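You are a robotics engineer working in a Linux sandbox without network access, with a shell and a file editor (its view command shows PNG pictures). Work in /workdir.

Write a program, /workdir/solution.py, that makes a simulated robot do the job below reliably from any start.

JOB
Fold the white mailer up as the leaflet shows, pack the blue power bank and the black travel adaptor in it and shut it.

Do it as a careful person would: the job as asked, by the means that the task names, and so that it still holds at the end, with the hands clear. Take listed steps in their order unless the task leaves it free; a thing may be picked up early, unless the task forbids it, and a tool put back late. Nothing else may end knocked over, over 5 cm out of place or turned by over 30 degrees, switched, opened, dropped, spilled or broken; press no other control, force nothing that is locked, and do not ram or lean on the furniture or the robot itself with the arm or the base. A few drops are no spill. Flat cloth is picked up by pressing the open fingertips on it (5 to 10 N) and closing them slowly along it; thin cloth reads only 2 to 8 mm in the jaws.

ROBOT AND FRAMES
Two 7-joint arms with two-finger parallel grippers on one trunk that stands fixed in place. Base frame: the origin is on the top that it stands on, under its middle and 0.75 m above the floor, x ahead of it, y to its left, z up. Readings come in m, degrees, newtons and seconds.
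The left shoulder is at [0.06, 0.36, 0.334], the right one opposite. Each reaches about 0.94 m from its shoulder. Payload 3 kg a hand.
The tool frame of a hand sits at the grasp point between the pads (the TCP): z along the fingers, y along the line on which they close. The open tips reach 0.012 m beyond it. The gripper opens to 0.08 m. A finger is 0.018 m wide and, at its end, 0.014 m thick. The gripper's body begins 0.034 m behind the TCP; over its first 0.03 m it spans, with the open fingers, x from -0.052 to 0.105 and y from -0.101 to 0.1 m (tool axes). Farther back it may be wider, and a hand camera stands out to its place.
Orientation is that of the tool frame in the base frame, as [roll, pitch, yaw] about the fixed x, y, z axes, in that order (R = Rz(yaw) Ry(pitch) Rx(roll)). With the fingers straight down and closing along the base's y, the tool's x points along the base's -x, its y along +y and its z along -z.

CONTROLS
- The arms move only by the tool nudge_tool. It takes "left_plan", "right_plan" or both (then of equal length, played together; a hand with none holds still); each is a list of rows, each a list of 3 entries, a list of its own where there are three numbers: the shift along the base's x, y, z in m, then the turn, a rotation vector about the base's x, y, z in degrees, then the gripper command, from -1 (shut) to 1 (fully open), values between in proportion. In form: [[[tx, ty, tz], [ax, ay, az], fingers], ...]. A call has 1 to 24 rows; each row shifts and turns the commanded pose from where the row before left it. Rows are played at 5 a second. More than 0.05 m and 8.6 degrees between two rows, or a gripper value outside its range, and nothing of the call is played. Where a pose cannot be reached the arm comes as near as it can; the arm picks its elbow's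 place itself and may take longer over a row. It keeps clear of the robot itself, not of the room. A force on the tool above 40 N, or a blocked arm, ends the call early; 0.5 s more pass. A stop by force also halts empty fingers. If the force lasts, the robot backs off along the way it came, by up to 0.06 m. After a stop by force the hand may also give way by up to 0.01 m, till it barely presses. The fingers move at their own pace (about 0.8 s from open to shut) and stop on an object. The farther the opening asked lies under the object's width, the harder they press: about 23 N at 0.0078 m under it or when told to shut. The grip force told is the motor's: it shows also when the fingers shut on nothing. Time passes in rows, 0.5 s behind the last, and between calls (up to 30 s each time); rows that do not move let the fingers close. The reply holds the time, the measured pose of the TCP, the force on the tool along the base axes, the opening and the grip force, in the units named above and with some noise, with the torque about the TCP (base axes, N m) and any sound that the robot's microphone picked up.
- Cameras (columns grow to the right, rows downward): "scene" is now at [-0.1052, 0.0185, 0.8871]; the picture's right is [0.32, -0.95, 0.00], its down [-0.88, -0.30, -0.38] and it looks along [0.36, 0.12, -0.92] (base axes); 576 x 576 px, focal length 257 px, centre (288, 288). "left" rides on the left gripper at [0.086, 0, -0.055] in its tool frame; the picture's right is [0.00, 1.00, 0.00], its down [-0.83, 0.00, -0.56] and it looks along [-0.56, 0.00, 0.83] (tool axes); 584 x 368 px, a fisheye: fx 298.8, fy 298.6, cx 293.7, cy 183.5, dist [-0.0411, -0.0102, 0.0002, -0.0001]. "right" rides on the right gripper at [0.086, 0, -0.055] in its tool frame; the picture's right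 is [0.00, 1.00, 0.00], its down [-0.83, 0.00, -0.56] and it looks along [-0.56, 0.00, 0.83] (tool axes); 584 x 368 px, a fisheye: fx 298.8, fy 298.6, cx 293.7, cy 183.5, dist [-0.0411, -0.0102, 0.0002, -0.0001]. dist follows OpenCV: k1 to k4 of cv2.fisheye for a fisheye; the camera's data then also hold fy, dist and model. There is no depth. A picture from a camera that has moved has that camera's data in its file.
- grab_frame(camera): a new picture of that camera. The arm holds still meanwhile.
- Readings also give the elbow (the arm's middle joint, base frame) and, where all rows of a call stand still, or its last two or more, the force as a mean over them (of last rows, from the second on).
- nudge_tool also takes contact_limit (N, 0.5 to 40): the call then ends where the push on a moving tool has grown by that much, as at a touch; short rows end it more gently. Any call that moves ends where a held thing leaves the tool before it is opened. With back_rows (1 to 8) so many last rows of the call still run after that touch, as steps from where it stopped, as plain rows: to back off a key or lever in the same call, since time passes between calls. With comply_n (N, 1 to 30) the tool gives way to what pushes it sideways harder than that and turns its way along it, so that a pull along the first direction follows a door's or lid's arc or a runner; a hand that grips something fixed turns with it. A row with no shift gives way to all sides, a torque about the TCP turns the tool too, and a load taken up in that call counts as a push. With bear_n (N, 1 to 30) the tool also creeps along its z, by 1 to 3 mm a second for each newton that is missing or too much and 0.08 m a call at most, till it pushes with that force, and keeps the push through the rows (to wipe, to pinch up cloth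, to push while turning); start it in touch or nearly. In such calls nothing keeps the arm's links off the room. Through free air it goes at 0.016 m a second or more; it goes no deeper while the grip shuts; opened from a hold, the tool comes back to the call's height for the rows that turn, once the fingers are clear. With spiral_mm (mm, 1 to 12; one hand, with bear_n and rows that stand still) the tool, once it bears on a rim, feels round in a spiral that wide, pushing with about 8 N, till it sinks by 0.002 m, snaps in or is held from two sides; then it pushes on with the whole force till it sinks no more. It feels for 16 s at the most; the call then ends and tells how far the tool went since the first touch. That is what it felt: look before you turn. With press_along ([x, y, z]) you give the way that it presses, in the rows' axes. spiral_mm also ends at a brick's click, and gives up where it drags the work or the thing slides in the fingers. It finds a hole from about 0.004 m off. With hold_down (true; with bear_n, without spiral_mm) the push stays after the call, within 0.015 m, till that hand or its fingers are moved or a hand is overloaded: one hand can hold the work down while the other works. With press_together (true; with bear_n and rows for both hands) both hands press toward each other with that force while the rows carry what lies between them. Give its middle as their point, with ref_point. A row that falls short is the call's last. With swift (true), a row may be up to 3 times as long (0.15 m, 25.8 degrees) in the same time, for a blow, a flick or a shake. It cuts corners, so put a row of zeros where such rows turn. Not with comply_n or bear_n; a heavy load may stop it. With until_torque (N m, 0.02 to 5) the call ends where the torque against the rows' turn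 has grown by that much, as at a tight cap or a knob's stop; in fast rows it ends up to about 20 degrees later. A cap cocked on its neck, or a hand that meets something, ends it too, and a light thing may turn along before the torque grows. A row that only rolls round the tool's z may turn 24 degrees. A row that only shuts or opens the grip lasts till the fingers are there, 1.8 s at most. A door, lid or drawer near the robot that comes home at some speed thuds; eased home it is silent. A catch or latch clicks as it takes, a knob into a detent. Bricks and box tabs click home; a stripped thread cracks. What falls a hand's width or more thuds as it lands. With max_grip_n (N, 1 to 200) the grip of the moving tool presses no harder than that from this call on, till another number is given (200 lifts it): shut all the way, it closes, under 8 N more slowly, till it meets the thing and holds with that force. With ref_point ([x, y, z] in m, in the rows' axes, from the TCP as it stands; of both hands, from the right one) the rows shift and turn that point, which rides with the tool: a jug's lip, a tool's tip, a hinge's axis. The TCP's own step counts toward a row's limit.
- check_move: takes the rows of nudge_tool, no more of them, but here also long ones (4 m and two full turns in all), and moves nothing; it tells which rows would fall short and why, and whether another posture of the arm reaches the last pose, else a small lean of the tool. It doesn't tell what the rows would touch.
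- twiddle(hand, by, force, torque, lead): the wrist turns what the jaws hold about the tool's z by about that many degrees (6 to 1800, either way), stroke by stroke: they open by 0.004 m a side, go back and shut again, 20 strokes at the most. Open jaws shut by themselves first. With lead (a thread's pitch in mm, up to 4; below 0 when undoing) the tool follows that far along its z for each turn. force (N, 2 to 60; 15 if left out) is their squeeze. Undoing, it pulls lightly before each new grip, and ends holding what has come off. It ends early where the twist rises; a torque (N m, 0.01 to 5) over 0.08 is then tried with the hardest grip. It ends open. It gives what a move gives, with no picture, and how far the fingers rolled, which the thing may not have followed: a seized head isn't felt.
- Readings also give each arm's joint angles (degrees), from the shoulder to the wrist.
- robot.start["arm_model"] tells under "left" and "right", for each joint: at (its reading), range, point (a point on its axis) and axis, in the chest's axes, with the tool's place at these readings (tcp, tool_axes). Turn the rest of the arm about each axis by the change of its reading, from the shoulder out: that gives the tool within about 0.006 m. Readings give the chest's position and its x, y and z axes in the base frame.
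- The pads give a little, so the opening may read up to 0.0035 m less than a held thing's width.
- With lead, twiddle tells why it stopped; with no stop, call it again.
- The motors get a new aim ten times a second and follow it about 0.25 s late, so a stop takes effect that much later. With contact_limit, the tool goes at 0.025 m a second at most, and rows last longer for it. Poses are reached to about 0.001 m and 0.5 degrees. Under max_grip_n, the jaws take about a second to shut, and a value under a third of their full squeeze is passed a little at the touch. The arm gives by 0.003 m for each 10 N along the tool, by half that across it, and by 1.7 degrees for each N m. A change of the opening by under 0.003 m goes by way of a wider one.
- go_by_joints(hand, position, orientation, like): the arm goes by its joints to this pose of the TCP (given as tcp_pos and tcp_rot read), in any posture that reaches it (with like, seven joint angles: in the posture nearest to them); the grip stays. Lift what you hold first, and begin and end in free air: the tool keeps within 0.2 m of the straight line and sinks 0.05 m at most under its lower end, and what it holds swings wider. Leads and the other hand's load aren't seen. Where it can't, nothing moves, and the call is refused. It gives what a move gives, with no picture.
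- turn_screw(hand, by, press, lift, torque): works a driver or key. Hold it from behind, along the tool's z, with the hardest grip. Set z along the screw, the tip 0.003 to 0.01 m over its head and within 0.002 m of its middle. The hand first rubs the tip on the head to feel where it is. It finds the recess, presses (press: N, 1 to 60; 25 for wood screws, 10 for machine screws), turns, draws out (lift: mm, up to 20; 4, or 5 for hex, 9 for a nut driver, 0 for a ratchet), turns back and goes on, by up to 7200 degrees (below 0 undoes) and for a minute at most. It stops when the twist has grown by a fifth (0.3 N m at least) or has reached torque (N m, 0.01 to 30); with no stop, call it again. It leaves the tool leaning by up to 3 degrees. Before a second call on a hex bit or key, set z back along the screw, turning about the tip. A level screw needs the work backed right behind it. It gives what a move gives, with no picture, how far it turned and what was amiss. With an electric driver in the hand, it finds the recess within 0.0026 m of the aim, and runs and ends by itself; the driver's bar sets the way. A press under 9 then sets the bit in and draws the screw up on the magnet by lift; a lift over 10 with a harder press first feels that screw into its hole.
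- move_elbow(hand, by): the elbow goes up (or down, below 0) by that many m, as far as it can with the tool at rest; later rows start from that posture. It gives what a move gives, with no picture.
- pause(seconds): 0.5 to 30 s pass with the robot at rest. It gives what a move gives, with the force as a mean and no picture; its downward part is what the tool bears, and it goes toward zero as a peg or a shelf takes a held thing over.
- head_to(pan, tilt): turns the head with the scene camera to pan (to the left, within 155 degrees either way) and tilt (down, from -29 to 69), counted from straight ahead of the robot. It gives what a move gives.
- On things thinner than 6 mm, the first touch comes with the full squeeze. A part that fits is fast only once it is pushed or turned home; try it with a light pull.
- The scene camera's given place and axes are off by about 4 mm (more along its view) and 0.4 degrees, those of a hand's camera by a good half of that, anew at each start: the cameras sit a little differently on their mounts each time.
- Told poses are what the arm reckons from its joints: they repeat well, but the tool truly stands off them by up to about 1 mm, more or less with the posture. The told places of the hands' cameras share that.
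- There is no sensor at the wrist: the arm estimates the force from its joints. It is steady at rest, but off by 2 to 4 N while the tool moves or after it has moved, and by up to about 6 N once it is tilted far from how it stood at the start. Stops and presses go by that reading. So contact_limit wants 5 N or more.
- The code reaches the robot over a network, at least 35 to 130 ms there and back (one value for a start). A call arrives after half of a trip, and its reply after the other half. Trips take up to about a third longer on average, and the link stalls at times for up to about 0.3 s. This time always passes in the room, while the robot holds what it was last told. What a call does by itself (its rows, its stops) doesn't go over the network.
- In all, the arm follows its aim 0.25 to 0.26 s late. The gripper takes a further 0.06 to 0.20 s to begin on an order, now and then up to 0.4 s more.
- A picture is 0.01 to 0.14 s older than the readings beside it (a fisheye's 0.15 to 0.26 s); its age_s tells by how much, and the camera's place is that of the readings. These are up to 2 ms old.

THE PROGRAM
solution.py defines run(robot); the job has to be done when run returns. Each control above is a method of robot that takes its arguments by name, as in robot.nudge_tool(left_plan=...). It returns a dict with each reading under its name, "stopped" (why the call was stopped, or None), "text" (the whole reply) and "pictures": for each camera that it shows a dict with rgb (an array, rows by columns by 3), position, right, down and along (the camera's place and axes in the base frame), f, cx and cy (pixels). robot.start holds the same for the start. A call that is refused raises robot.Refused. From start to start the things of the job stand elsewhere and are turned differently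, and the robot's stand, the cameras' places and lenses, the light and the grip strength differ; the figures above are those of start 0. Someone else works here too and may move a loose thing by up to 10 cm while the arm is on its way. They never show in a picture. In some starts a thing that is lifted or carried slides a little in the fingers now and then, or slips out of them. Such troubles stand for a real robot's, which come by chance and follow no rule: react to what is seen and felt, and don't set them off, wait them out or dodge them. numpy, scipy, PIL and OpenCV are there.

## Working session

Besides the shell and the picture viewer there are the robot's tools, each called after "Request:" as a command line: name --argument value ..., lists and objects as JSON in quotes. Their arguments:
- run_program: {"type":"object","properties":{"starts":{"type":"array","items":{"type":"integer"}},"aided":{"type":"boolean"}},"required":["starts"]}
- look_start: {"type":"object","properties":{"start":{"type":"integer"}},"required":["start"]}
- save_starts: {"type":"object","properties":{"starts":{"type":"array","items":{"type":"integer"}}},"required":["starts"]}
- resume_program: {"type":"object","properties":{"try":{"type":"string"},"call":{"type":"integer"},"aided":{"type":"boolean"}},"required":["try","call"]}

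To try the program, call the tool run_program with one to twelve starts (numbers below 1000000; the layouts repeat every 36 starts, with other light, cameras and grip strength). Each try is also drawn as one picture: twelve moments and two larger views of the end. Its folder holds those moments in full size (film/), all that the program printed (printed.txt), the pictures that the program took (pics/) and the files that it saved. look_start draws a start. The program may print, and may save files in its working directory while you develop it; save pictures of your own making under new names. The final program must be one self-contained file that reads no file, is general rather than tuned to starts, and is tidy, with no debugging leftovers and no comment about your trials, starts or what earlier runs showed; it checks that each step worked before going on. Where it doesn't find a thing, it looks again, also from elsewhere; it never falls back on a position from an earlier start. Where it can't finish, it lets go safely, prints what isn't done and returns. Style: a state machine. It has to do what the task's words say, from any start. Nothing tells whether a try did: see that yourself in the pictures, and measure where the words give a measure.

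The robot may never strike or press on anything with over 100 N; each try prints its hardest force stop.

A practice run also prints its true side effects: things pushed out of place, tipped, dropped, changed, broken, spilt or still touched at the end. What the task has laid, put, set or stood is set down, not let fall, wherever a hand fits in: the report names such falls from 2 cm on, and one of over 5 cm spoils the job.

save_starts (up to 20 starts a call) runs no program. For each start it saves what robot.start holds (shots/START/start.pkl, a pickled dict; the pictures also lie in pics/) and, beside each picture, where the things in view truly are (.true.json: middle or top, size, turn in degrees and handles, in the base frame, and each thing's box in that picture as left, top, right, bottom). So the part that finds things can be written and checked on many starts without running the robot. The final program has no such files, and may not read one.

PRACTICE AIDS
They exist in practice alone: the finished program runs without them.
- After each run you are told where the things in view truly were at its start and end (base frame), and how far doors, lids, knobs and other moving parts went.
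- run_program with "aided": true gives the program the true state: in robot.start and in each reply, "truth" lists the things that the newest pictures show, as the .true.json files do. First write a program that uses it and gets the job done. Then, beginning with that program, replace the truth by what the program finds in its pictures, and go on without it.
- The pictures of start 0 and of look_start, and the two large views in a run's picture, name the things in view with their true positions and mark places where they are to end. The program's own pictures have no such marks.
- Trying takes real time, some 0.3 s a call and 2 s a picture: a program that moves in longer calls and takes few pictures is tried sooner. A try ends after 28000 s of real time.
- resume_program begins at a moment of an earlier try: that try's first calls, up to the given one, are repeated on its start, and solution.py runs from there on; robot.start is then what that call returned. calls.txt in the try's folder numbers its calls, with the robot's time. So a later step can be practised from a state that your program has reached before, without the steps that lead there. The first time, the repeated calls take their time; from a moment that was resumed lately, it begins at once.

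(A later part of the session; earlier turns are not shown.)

View /workdir/tmp/m.png

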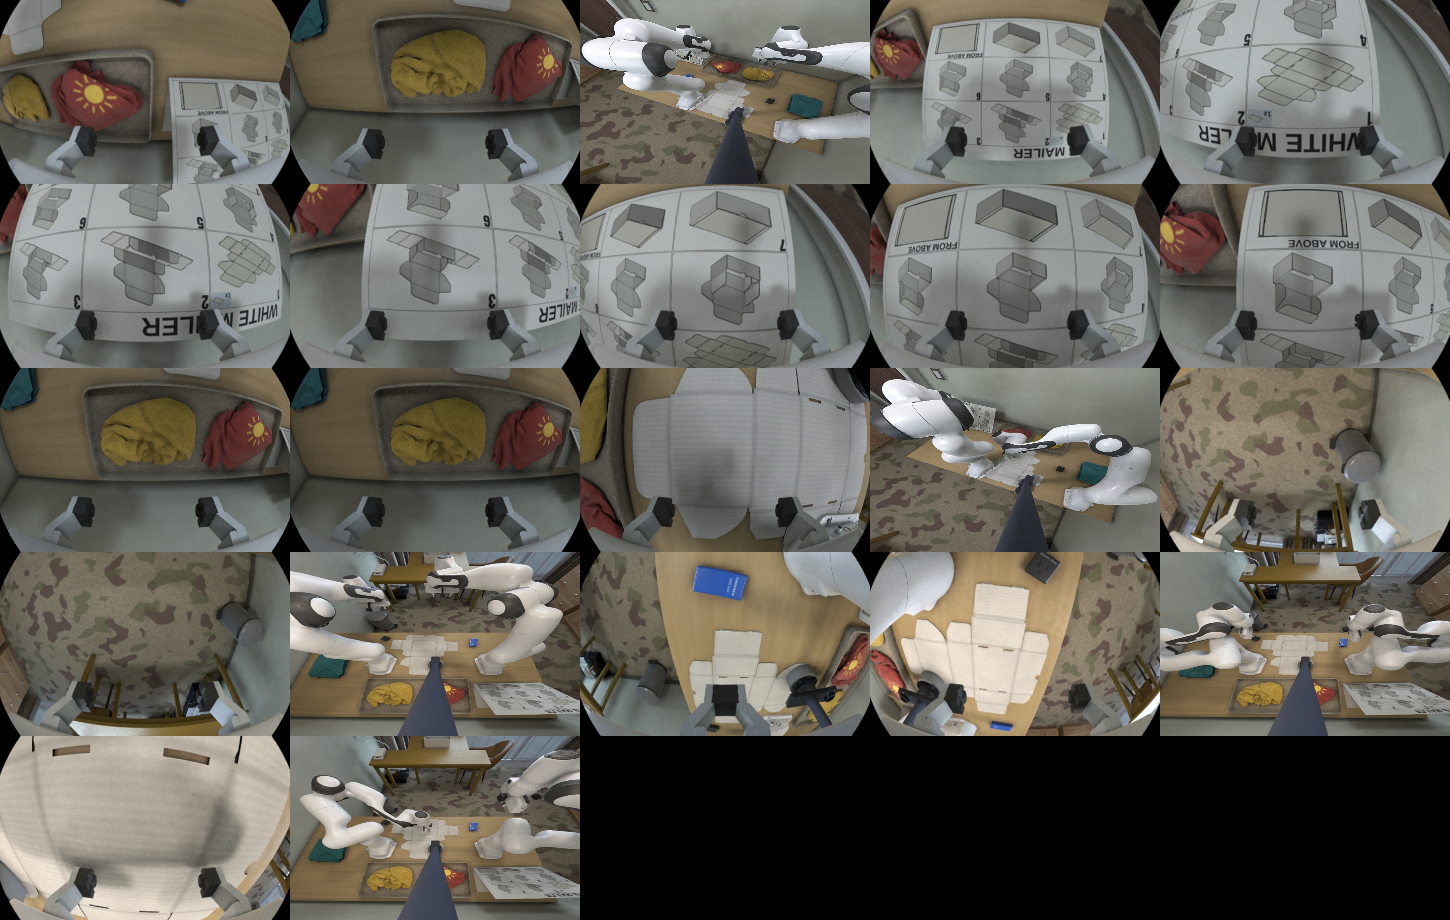

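```bash
cd /workdir; python3 -c "
import cv2,glob,numpy as np
f=['runs/004_start9/pics/%s_left.png'%n for n in ('007','011','013','016')]
ims=[cv2.resize(cv2.imread(x)[::-1,::-1],None,fx=1.4,fy=1.4,interpolation=cv2.INTER_CUBIC) for x in f]
cv2.imwrite('tmp/m.png',np.vstack([np.hstack(ims[i:i+2]) for i in range(0,len(ims),2)]))"
```

```text
(no output)
```

View /workdir/tmp/m.png

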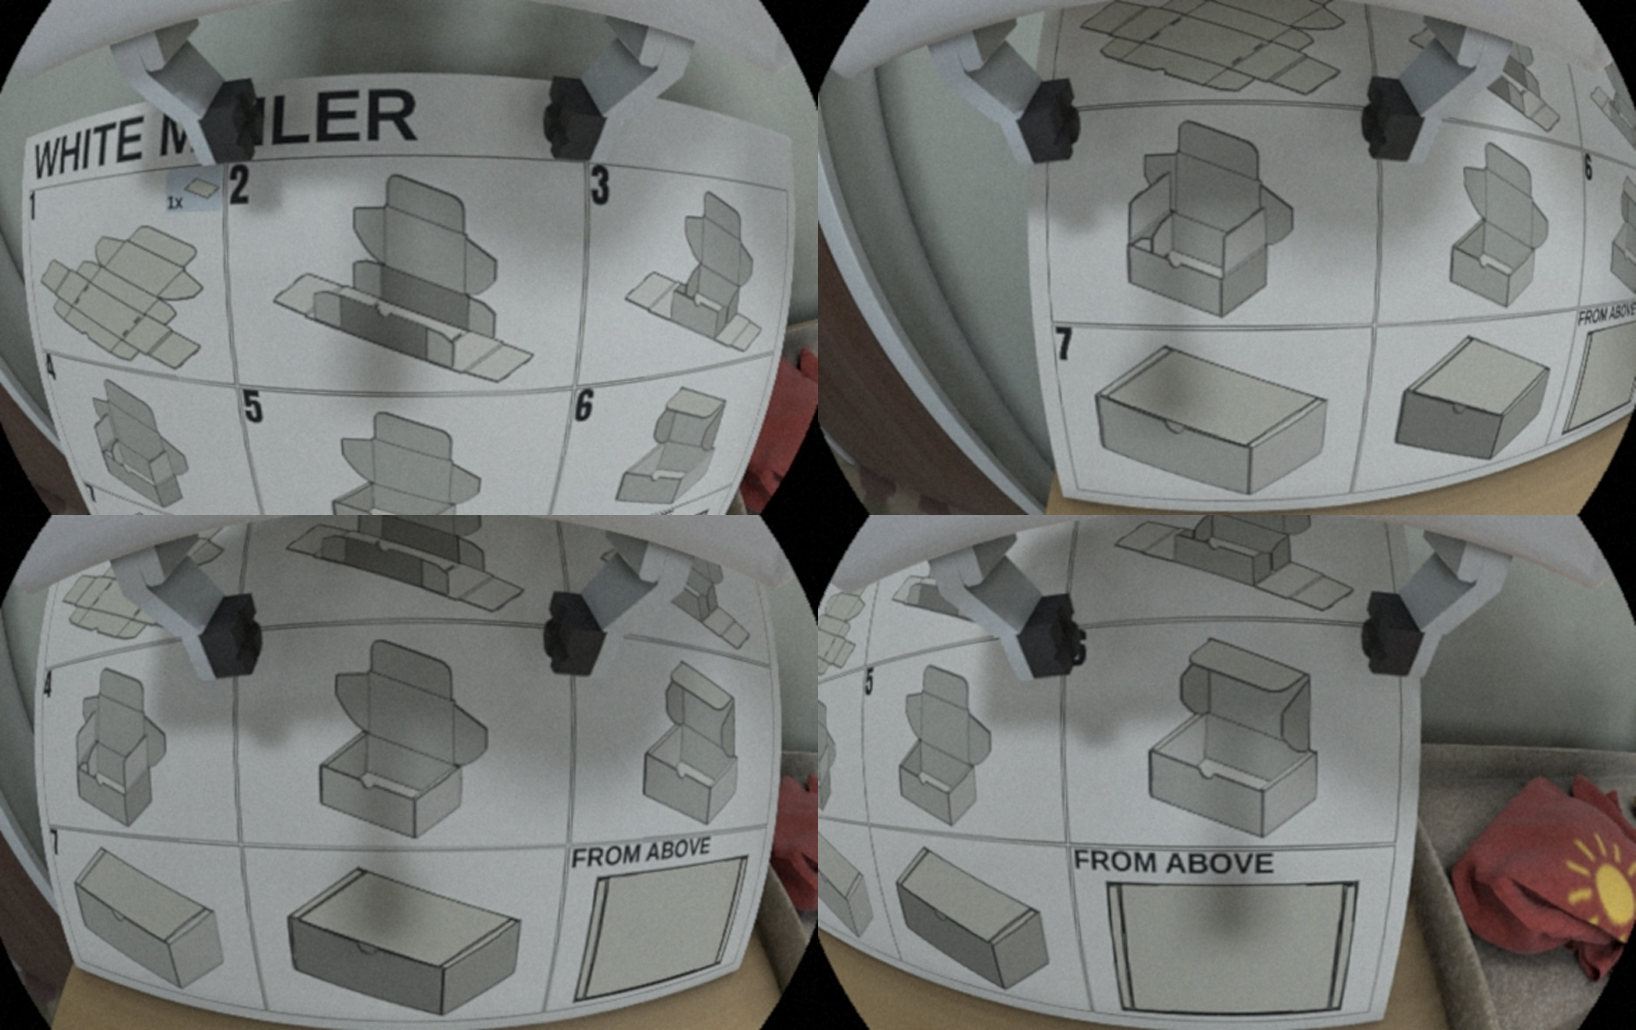

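```bash
cd /workdir; cut -c1-250 runs/019_start9/log.txt; ls runs/019_start9 runs/019_start9/film; cat runs/019_start9/calls.txt | cut -c1-150; echo; cut -c1-220 runs/013_start5/log.txt
```

```text
(array([0.078, 0.155, 0.002]), -91.0, 0) {'T': -0.0, 'lw': 0.0, 'rw': 0.0, 'L': -0.0, 'lbe': 0.0, 'li': 0.0, 'rbe': 0.0}
[7] pushed t=12.1 | r [0.2814 0.0008 0.0132] e[ 0.1  0.4 -0.2] F[ 1.4 -0.6  0.3] g0.0 | box [0.077 0.157 0.002] -91.0 0  
[8] hold t=14.5 | l [0.3112 0.2055 0.0151] e[ 0.3 -0.4  6.7] F[-2.3  0.8 29.4] g0.0 | box [0.077 0.157 0.002] -90.0 0  
[9] lift t=16.1 | r [0.2817 0.0012 0.02  ] e[0. 0. 0.] F[ 0.6 -3.1 -1.3] g0.0 | box [0.077 0.157 0.002] -90.0 0 rw=6 right hand out of reach, approached as far as the arm can: row 5 (row 5: the arm would meet the other arm; short by 0.004 m and 0.0 d
[10] rest t=16.8 | r [0.2818 0.0012 0.02  ] e[0. 0. 0.] F[ 0.5 -3.1 -1. ] g0.0 | box [0.077 0.157 0.002] -90.0 0 rw=6 right hand out of reach, approached as far as the arm can: row 1 (row 1: the arm would meet the other arm; short by 0.012 m and 0.0 
[11] 60 t=21.6 | r [0.2818 0.0013 0.02  ] e[ -0.1 -32.3 -37.5] F[ 1. -3. -1.] g0.0 | box [0.077 0.157 0.002] -90.0 0 rw=6 
runs/019_start9:
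calls.txt
film
film.png
log.txt
pics
printed.txt
solution.py

runs/019_start9/film:
00_0s.png
01_0s.png
02_7s.png
03_7s.png
04_7s.png
05_7s.png
06_14s.png
07_14s.png
08_22s.png
09_22s.png
10_22s.png
11_22s.png
1 1.4 s nudge_tool
2 3.9 s go_by_joints
3 7.2 s go_by_joints
4 7.2 s grab_frame
5 9.1 s nudge_tool
6 10.3 s nudge_tool
7 12.1 s nudge_tool
8 14.5 s nudge_tool
9 16.1 s nudge_tool
10 16.8 s nudge_tool
11 21.6 s nudge_tool

(array([0.211, 0.016, 0.002]), 58.0, 0) {'ro': 0.0, 'lfe': -0.0, 'F': 21.4, 'rfe': 0.0, 'rt': -0.0, 'rbe': 0.0, 'B': 0.0, 'lo': 0.1, 'ri': -0.0, 'lt': -0.0, 'li': -0.0, 'rw': 0.0}
[3] hold t=25.8 | l [0.3168 0.1852 0.015 ] e[-0.2 -0.4  6.6] F[-3.3  3.4 22. ] g79.8 q[35,18,-7,167,-25,-4,-68] | box [0.211 0.016 0.002] 58.0 0 F=21 
[4] re t=28.6 | r [ 0.3495 -0.0353  0.0287] e[ 0.3 -0.3  0.3] F[1.9 0.4 0.3] g0.0 | box [0.211 0.016 0.002] 58.0 0 F=21 
[5] arc 30 t=29.9 | r [ 0.3447 -0.0323  0.0384] e[ 0.3 -0.3 -0.2] F[3.9 1.5 1.2] g0.0 | box [0.211 0.016 0.002] 58.0 0 ri=1 F=29 
[6] arc 45 t=31.3 | r [ 0.3352 -0.0268  0.0534] e[ 0.3 -0.8 -0.3] F[ 4.6 -0.6  2.8] g0.0 | box [0.21  0.016 0.002] 58.0 0 ri=1 F=43 
[7] arc 130 wall 31 t=33.6 | r [0.2587 0.0209 0.0631] e[ 0.2 -0.8  0.7] F[ 4.  -2.6  2.6] g0.0 | box [0.21  0.016 0.002] 58.0 0 ri=1 rt=-1 F=127 
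[8] held 8 wall 49 t=42.2 | r [0.2587 0.0209 0.063 ] e[ 0.2 -0.8  0.6] F[ 4.  -1.2  3.1] g0.0 | box [0.21  0.016 0.002] 58.0 0 ri=1 rt=-1 F=127 
[9] release t=44.0 | r [ 0.3113 -0.0111  0.0717] e[ 0.1  0.1 -0.4] F[-1.2 -1.5  0.1] g0.0 | box [0.21  0.016 0.002] 58.0 0 ri=1 rt=-1 F=75 
[10] arc 130 wall 60 t=45.9 | r [0.2585 0.0218 0.0624] e[-0.   0.1  0. ] F[ 3.7 -3.8  2.3] g0.0 | box [0.21  0.016 0.002] 58.0 0 ri=1 rt=-1 F=128 
[11] held 12 wall 84 t=58.5 | r [0.2584 0.0218 0.0624] e[-0.1  0.1  0. ] F[ 3.5 -2.3  2.4] g0.0 | box [0.21  0.016 0.002] 58.0 0 ri=1 rt=-1 F=128 
[12] release t=60.2 | r [ 0.3116 -0.0111  0.0719] e[ 0.4  0.1 -0.2] F[-0.3 -0.8  0.1] g0.0 | box [0.21  0.016 0.002] 58.0 0 ri=1 rt=-1 F=76 
[13] arc 130 wall 95 t=62.2 | r [0.2589 0.0214 0.0629] e[ 0.4 -0.3  0.5] F[ 3.1 -1.3  3.8] g0.0 | box [0.21  0.016 0.002] 58.0 0 ri=1 rt=-1 F=128 
[14] held 25 wall 146 t=87.8 | r [0.2589 0.0216 0.0624] e[ 0.4 -0.1  0. ] F[ 1.9 -1.5  3.9] g0.0 | box [0.21  0.016 0.002] 58.0 0 ri=1 rt=-1 F=128 
[15] release t=89.5 | r [ 0.3112 -0.0113  0.0721] e[-0.  -0.1  0. ] F[-0.1 -0.6  1.6] g0.0 | box [0.21  0.016 0.002] 58.0 0 ri=1 rt=-1 F=76 
[16] arc 130 wall 157 t=91.5 | r [0.2592 0.0216 0.0628] e[ 0.7 -0.1  0.4] F[ 0.8 -1.9  1.9] g0.0 | box [0.21  0.016 0.002] 58.0 0 ri=1 rt=-1 F=128 
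[17] held 30 wall 222 t=122.1 | r [0.2594 0.0216 0.0627] e[ 0.9 -0.1  0.3] F[ 0.3 -2.2  1.9] g0.0 | box [0.21  0.016 0.002] 58.0 0 ri=1 rt=-1 F=128 
[18] release t=123.8 | r [ 0.3119 -0.011   0.0721] e[0.7 0.2 0. ] F[ 0.5 -0.4  2.4] g0.0 | box [0.21  0.016 0.002] 58.0 0 ri=1 rt=-1 F=76 
[19] wait t=139.4 | r [ 0.3118 -0.0109  0.0721] e[0.6 0.3 0. ] F[ 1.  -1.3  2.6] g0.0 | box [0.21  0.016 0.002] 58.0 0 ri=1 rt=-1 F=76 
```

```bash
cd /workdir/dev; cat titems.py tpush.py e11.py; cut -c1-200 ../runs/021_start25/log.txt | head -30; python3 - <<'E'
import json,glob
for s in range(36):
    T={}
    for f in glob.glob(f'../shots/{s}/pics/*.true.json'):
        for t in json.load(open(f))['things']: T[t['name']]=t
    print(s,*[f"{n[:5]}({T[n]['centre'][0]:.2f},{T[n]['centre'][1]:.2f},{T[n]['yaw']:.0f})" for n in ('white mailer','blue power bank','black travel adaptor') if n in T])
E
```

```text
import glob,json,time
for f in ('a_geo','b_arm'): exec(open(f'/workdir/dev/src/{f}.py').read())
class R_:
    ease=Rig.ease
rig=R_()
def grasps(c,yaw,sizes,height):
    out=[]
    for hand in HANDS:
        r=np.linalg.norm((c-FOOT[hand])[:2])
        if r>0.75: continue
        for k,w in enumerate(sizes):
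            if w>0.06: continue
            for flip in (0,180):
                for skew in (0,-18,18):
                    for lean in (0,14,28,40):
                        psi=yaw+90*k+90+flip+skew
                        out.append((lean+1.5*abs(skew)+(25 if r>0.42 else 0),hand,psi,lean,skew))
    for cost,hand,psi,lean,skew in sorted(out):
        R=attitude(psi,lean,psi); p=tip_over(c,0.004,R); e=rig.ease(hand,p)
        if e>0.3:
            e2=rig.ease(hand,shifted(p,0.06*UP))
            if e2>0.3: return hand,lean,skew,round(e,1),round(e2,1),posture(hand,p).round().astype(int).tolist()
for s in range(36):
    T={}
    for f in glob.glob(f'/workdir/shots/{s}/pics/*.true.json'):
        d=json.load(open(f)); d=d['things'] if isinstance(d,dict) else d
        for t in d: T[t['name']]=t
    o=[]; t0=time.time()
    for n in ('blue power bank','black travel adaptor'):
        t=T[n]; o.append(grasps(vec(*t['centre']),t['yaw'],t['size'][:2],t['size'][2]))
    print(s,*o,round(time.time()-t0,1))
print(T['blue power bank'],T['black travel adaptor'])
import os,glob,time
os.chdir('/workdir/tmp')
for f in ('lib','kin','fold','push'): exec(open(f'/workdir/dev/{f}.py').read())
import cv2
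m=cv2.moments((OUTLINE*1000).astype('f4')); print('centroid',m['m10']/m['m00'],m['m01']/m['m00'],len(PUSH['seat']))
rng=np.random.default_rng(0)
for s in range(36):
    T={}
    for f in glob.glob(f'/workdir/shots/{s}/pics/*.true.json'):
        d=json.load(open(f)); d=d['things'] if isinstance(d,dict) else d
        for t in d: T[t['name']]=t
    t=T['white mailer']; pose=V(*t['centre'][:2],math.radians(t['yaw']))
    room=Room('C' if s==1 else 'B' if s in (3,9,24,27) else 'A',[T[n]['centre'][:2] for n in ('blue power bank','black travel adaptor') if abs(T[n]['centre'][1])>0.5]); goal=V(0.06,0,-np.pi/2); o=''; t0=time.time()
    for n in range(20):
        e=pose-goal
        if abs(e[0])<0.012 and abs(e[1])<0.02 and abs(wrap(e[2]))<0.06: break
        p=plan_slide(pose,goal,room)
        if p is None: o+=' NONE'; break
        if 'shift' in p:
            L=np.linalg.norm(p['shift']); pose=pose+np.r_[p['shift']*min(1,0.16/L)*rng.uniform(0.85,1.15),rng.normal()*L*0.4]; o+=f" d{L*100:.0f}"; continue
        d=p['after']-pose; L=PUSH['length'][p['k']]; pose=p['after']+rng.normal(size=3)*V(1,1,5)*(0.002+0.04*L); o+=f" {p['hand'][0]}{np.degrees(d[2]):.0f}/{p['cost']:.0f}"
    print(s,n,o,f'{time.time()-t0:.1f}s')
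def run(robot):
    g=Rig(robot)
    g.goj('left',V(0.40,0.40,0.3),DOWN); g.goj('right',V(0.28,0.03,0.12),Rz(90)@DOWN); g.look('scene')
    R0=Rz(90)@DOWN; sg=-1; p=g.B(0,0,0)
    for name,R,gap in (('flat',R0,0),('tilt',lean((1,0.6),22)@Rz(60)@DOWN,0)):
        g.move(right=(over(R,p,0.03),R,gap),hold=2); g.move(right=(over(R,p,0.006),R,gap),step=0.02,hold=1)
        for deep,step in ((0.001,0.0015),(0.001,0.003),(0.001,0.006),(0.0025,0.0015),(0.0025,0.003),(0.005,0.0015)):
          for d in (V(0.01,-0.034,0),V(-0.01,0.034,0)):
            g.move(right=(over(R,p,0.003-deep),R,gap),step=0.002); b0=g.box[0].copy(); y0=g.box[1]; p0=g.pose('right')[0]; F0=V(*g.r['right_contact_force'])
            p=p+d
            r=g.move(right=(over(R,p,0.003-deep),R,gap),step=step)
            log(name,deep,step,'hand',np.round((g.pose('right')[0]-p0)*1000,1),'box',np.round((g.box[0]-b0)*1000),g.box[1]-y0,F0,V(*g.r['right_contact_force']),r['stopped'] and 'STOP')
            if r['stopped']: g.move(right=(over(R,p,0.006),R,gap),step=0.01)
        lift(g,'right',0.03)
flat 0.001 0.0015 hand [  9.9 -33.3  -0.2] box [  5. -12.   0.] -1.0 [ 2.2 -3.7  9.7] [0.1 2.1 4.2] None
flat 0.001 0.0015 hand [-9.1 33.1  0.2] box [-2. 10.  0.] 0.0 [-0.1  2.   4. ] [ 1.2 -1.9  5.1] None
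flat 0.001 0.003 hand [  9.1 -33.5   0.1] box [  6. -13.   0.] -1.0 [ 1.2 -1.7  5. ] [0.5 0.  3.8] None
flat 0.001 0.003 hand [-5.2 18.5  0. ] box [-1.  3.  0.] 0.0 [ 0.5 -0.3  4.1] [1.2 0.6 1.3] STOP
flat 0.001 0.006 hand [ 10.4 -33.8  -0.1] box [ 3. -5.  0.] 0.0 [ 0.4 -0.4  4. ] [0.4 2.3 4.8] None
flat 0.001 0.006 hand [-1.7  5.8  0.2] box [0. 0. 0.] 0.0 [0.4 2.1 4.6] [ 1.2 -1.2  1.3] STOP
flat 0.0025 0.0015 hand [  9.5 -32.8   0.1] box [  5. -11.   0.] -1.0 [ 0.8 -1.   6.9] [0.9 2.2 6. ] None
flat 0.0025 0.0015 hand [-1.8  2.7  0.1] box [0. 1. 0.] 0.0 [0.  2.  7.5] [-0.1 -1.5  3.3] STOP
flat 0.0025 0.003 hand [  9.7 -31.8   0. ] box [  5. -16.   0.] -1.0 [ 0.8 -2.6  6.7] [-1.5  3.1  8.4] None
flat 0.0025 0.003 hand [-1.   2.8 -0.1] box [0. 1. 0.] 0.0 [-1.5  3.   8.2] [-0.3 -0.2  1.2] STOP
flat 0.005 0.0015 hand [  9.2 -31.2   0. ] box [  7. -21.   0.] -1.0 [-1.3 -4.8 14.7] [-2.6  3.5 11.3] None
flat 0.005 0.0015 hand [-0.8  1.1  0. ] box [0. 1. 0.] 0.0 [-2.4  3.6 11.7] [0.7 0.1 2. ] STOP
tilt 0.001 0.0015 hand [  9.7 -33.9  -0.3] box [  3. -19.   0.] -2.0 [ 0.5 -0.7  2.4] [0.9 1.6 3.3] None
tilt 0.001 0.0015 hand [-9.3 33.  -0.2] box [-4. 21.  0.] 2.0 [0.5 1.3 3.3] [ 0.8 -2.   4.6] None
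tilt 0.001 0.003 hand [  9.6 -33.2  -0.2] box [  3. -21.   0.] -2.0 [-0.5 -1.6  4.3] [1.3 1.4 2. ] None
tilt 0.001 0.003 hand [-9.9 32.9  0.1] box [-4. 20.  0.] 2.0 [1.4 1.1 2.1] [ 1.5 -2.7  2.7] None
tilt 0.001 0.006 hand [ 10.1 -34.2   0.1] box [  3. -18.   0.] -1.0 [ 1.4 -2.2  2.4] [0.1 1.2 3.1] None
tilt 0.001 0.006 hand [-10.1  34.2  -0.1] box [-3. 16.  0.] 1.0 [ 0.8 -0.2  2.4] [ 3.  -1.4  3. ] None
tilt 0.0025 0.0015 hand [  9.5 -33.    0.1] box [  3. -23.   0.] -2.0 [ 1.5 -2.4  5.3] [ 1.6 -0.1  3.8] None
tilt 0.0025 0.0015 hand [-8.8 33.3  0. ] box [-4. 25.  0.] 2.0 [1.8 0.3 4.1] [ 1.6 -3.   4.6] None
tilt 0.0025 0.003 hand [  9.3 -33.   -0.3] box [  3. -24.   0.] -2.0 [ 1.2 -3.   4.7] [-0.6  3.   6.3] None
tilt 0.0025 0.003 hand [-9.9 33.   0.3] box [-5. 24.  0.] 2.0 [-0.2  2.6  6.1] [ 2.8 -2.   5.5] None
tilt 0.005 0.0015 hand [ 10.2 -31.3   0. ] box [  5. -22.   0.] -1.0 [ 0.4 -3.6 11.1] [1.5 3.2 9.3] None
tilt 0.005 0.0015 hand [-9.2 30.7  0. ] box [-6. 24. -1.] 1.0 [1.4 3.  9.2] [ 2.6 -7.4 16.8] None
0 white(0.23,0.23,122) blue (0.15,-0.18,-51) black(0.31,0.60,-57)
1 white(0.19,-0.16,101) blue (0.07,0.13,-94) black(0.22,-0.56,68)
2 white(0.27,0.23,101) blue (0.19,-0.15,166) black(0.24,0.61,1)
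3 white(0.17,0.11,135) blue (0.23,0.54,89) black(0.08,-0.22,-169)
4 white(0.23,0.31,110) blue (0.16,-0.16,95) black(0.24,0.56,94)
5 white(0.21,0.02,59) blue (0.21,-0.25,-46) black(0.33,0.42,-58)
6 white(0.25,0.21,69) blue (0.15,-0.16,3) black(0.23,0.60,-125)
7 white(0.24,0.20,108) blue (0.26,-0.16,-61) black(0.22,0.56,-123)
8 white(0.26,0.17,76) blue (0.24,-0.15,89) black(0.20,0.62,-36)
9 white(0.08,0.15,-91) blue (0.26,0.55,72) black(0.26,-0.17,87)
10 white(0.27,0.29,101) blue (0.19,-0.15,-120) black(0.18,0.56,124)
11 white(0.24,0.34,79) blue (0.26,-0.10,96) black(0.16,0.67,-21)
12 white(0.24,0.17,64) blue (0.18,-0.21,107) black(0.25,0.56,144)
13 white(0.22,0.29,79) blue (0.17,-0.20,-56) black(0.23,0.60,162)
14 white(0.24,0.28,62) blue (0.25,-0.15,-15) black(0.14,0.60,153)
15 white(0.23,0.28,92) blue (0.26,-0.16,86) black(0.26,0.61,-52)
16 white(0.27,0.35,111) blue (0.31,-0.06,160) black(0.03,0.70,41)
17 white(0.18,0.18,80) blue (0.20,-0.17,21) black(0.27,0.54,-163)
18 white(0.09,0.19,-156) blue (0.16,-0.20,173) black(0.24,0.54,-151)
19 white(0.09,0.20,-10) blue (0.25,-0.12,-97) black(0.00,0.64,-72)
20 white(0.22,0.16,76) blue (0.15,-0.17,-109) black(0.26,0.58,-4)
21 white(0.14,0.17,121) blue (0.15,-0.13,-120) black(0.15,0.61,-19)
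22 white(0.24,0.20,77) blue (0.15,-0.15,-170) black(0.33,0.62,-64)
23 white(0.23,0.24,88) blue (0.15,-0.04,89) black(0.18,0.72,-84)
24 white(0.16,0.19,-140) blue (0.12,0.57,-107) black(0.09,-0.17,-122)
25 white(0.23,0.04,112) blue (0.26,-0.37,-80) black(0.26,0.40,166)
26 white(0.23,0.08,87) blue (0.26,-0.28,77) black(0.31,0.38,155)
27 white(0.08,0.18,-77) blue (0.06,0.62,69) black(0.15,-0.17,-21)
28 white(0.23,0.25,85) blue (0.30,-0.17,-35) black(0.18,0.55,74)
29 white(0.26,0.27,67) blue (0.09,-0.14,133) black(0.19,0.66,60)
30 white(0.27,0.33,79) blue (0.22,-0.10,-126) black(0.21,0.67,-36)
31 white(0.25,0.26,96) blue (0.08,-0.15,-96) black(0.16,0.59,173)
32 white(0.26,0.37,103) blue (0.29,-0.06,166) black(0.17,0.66,-78)
33 white(0.23,0.14,66) blue (0.16,-0.19,95) black(0.18,0.58,17)
34 white(0.25,0.21,116) blue (0.18,-0.18,-111) black(0.30,0.57,19)
35 white(0.23,0.30,103) blue (0.15,-0.14,-8) black(0.17,0.64,92)
```

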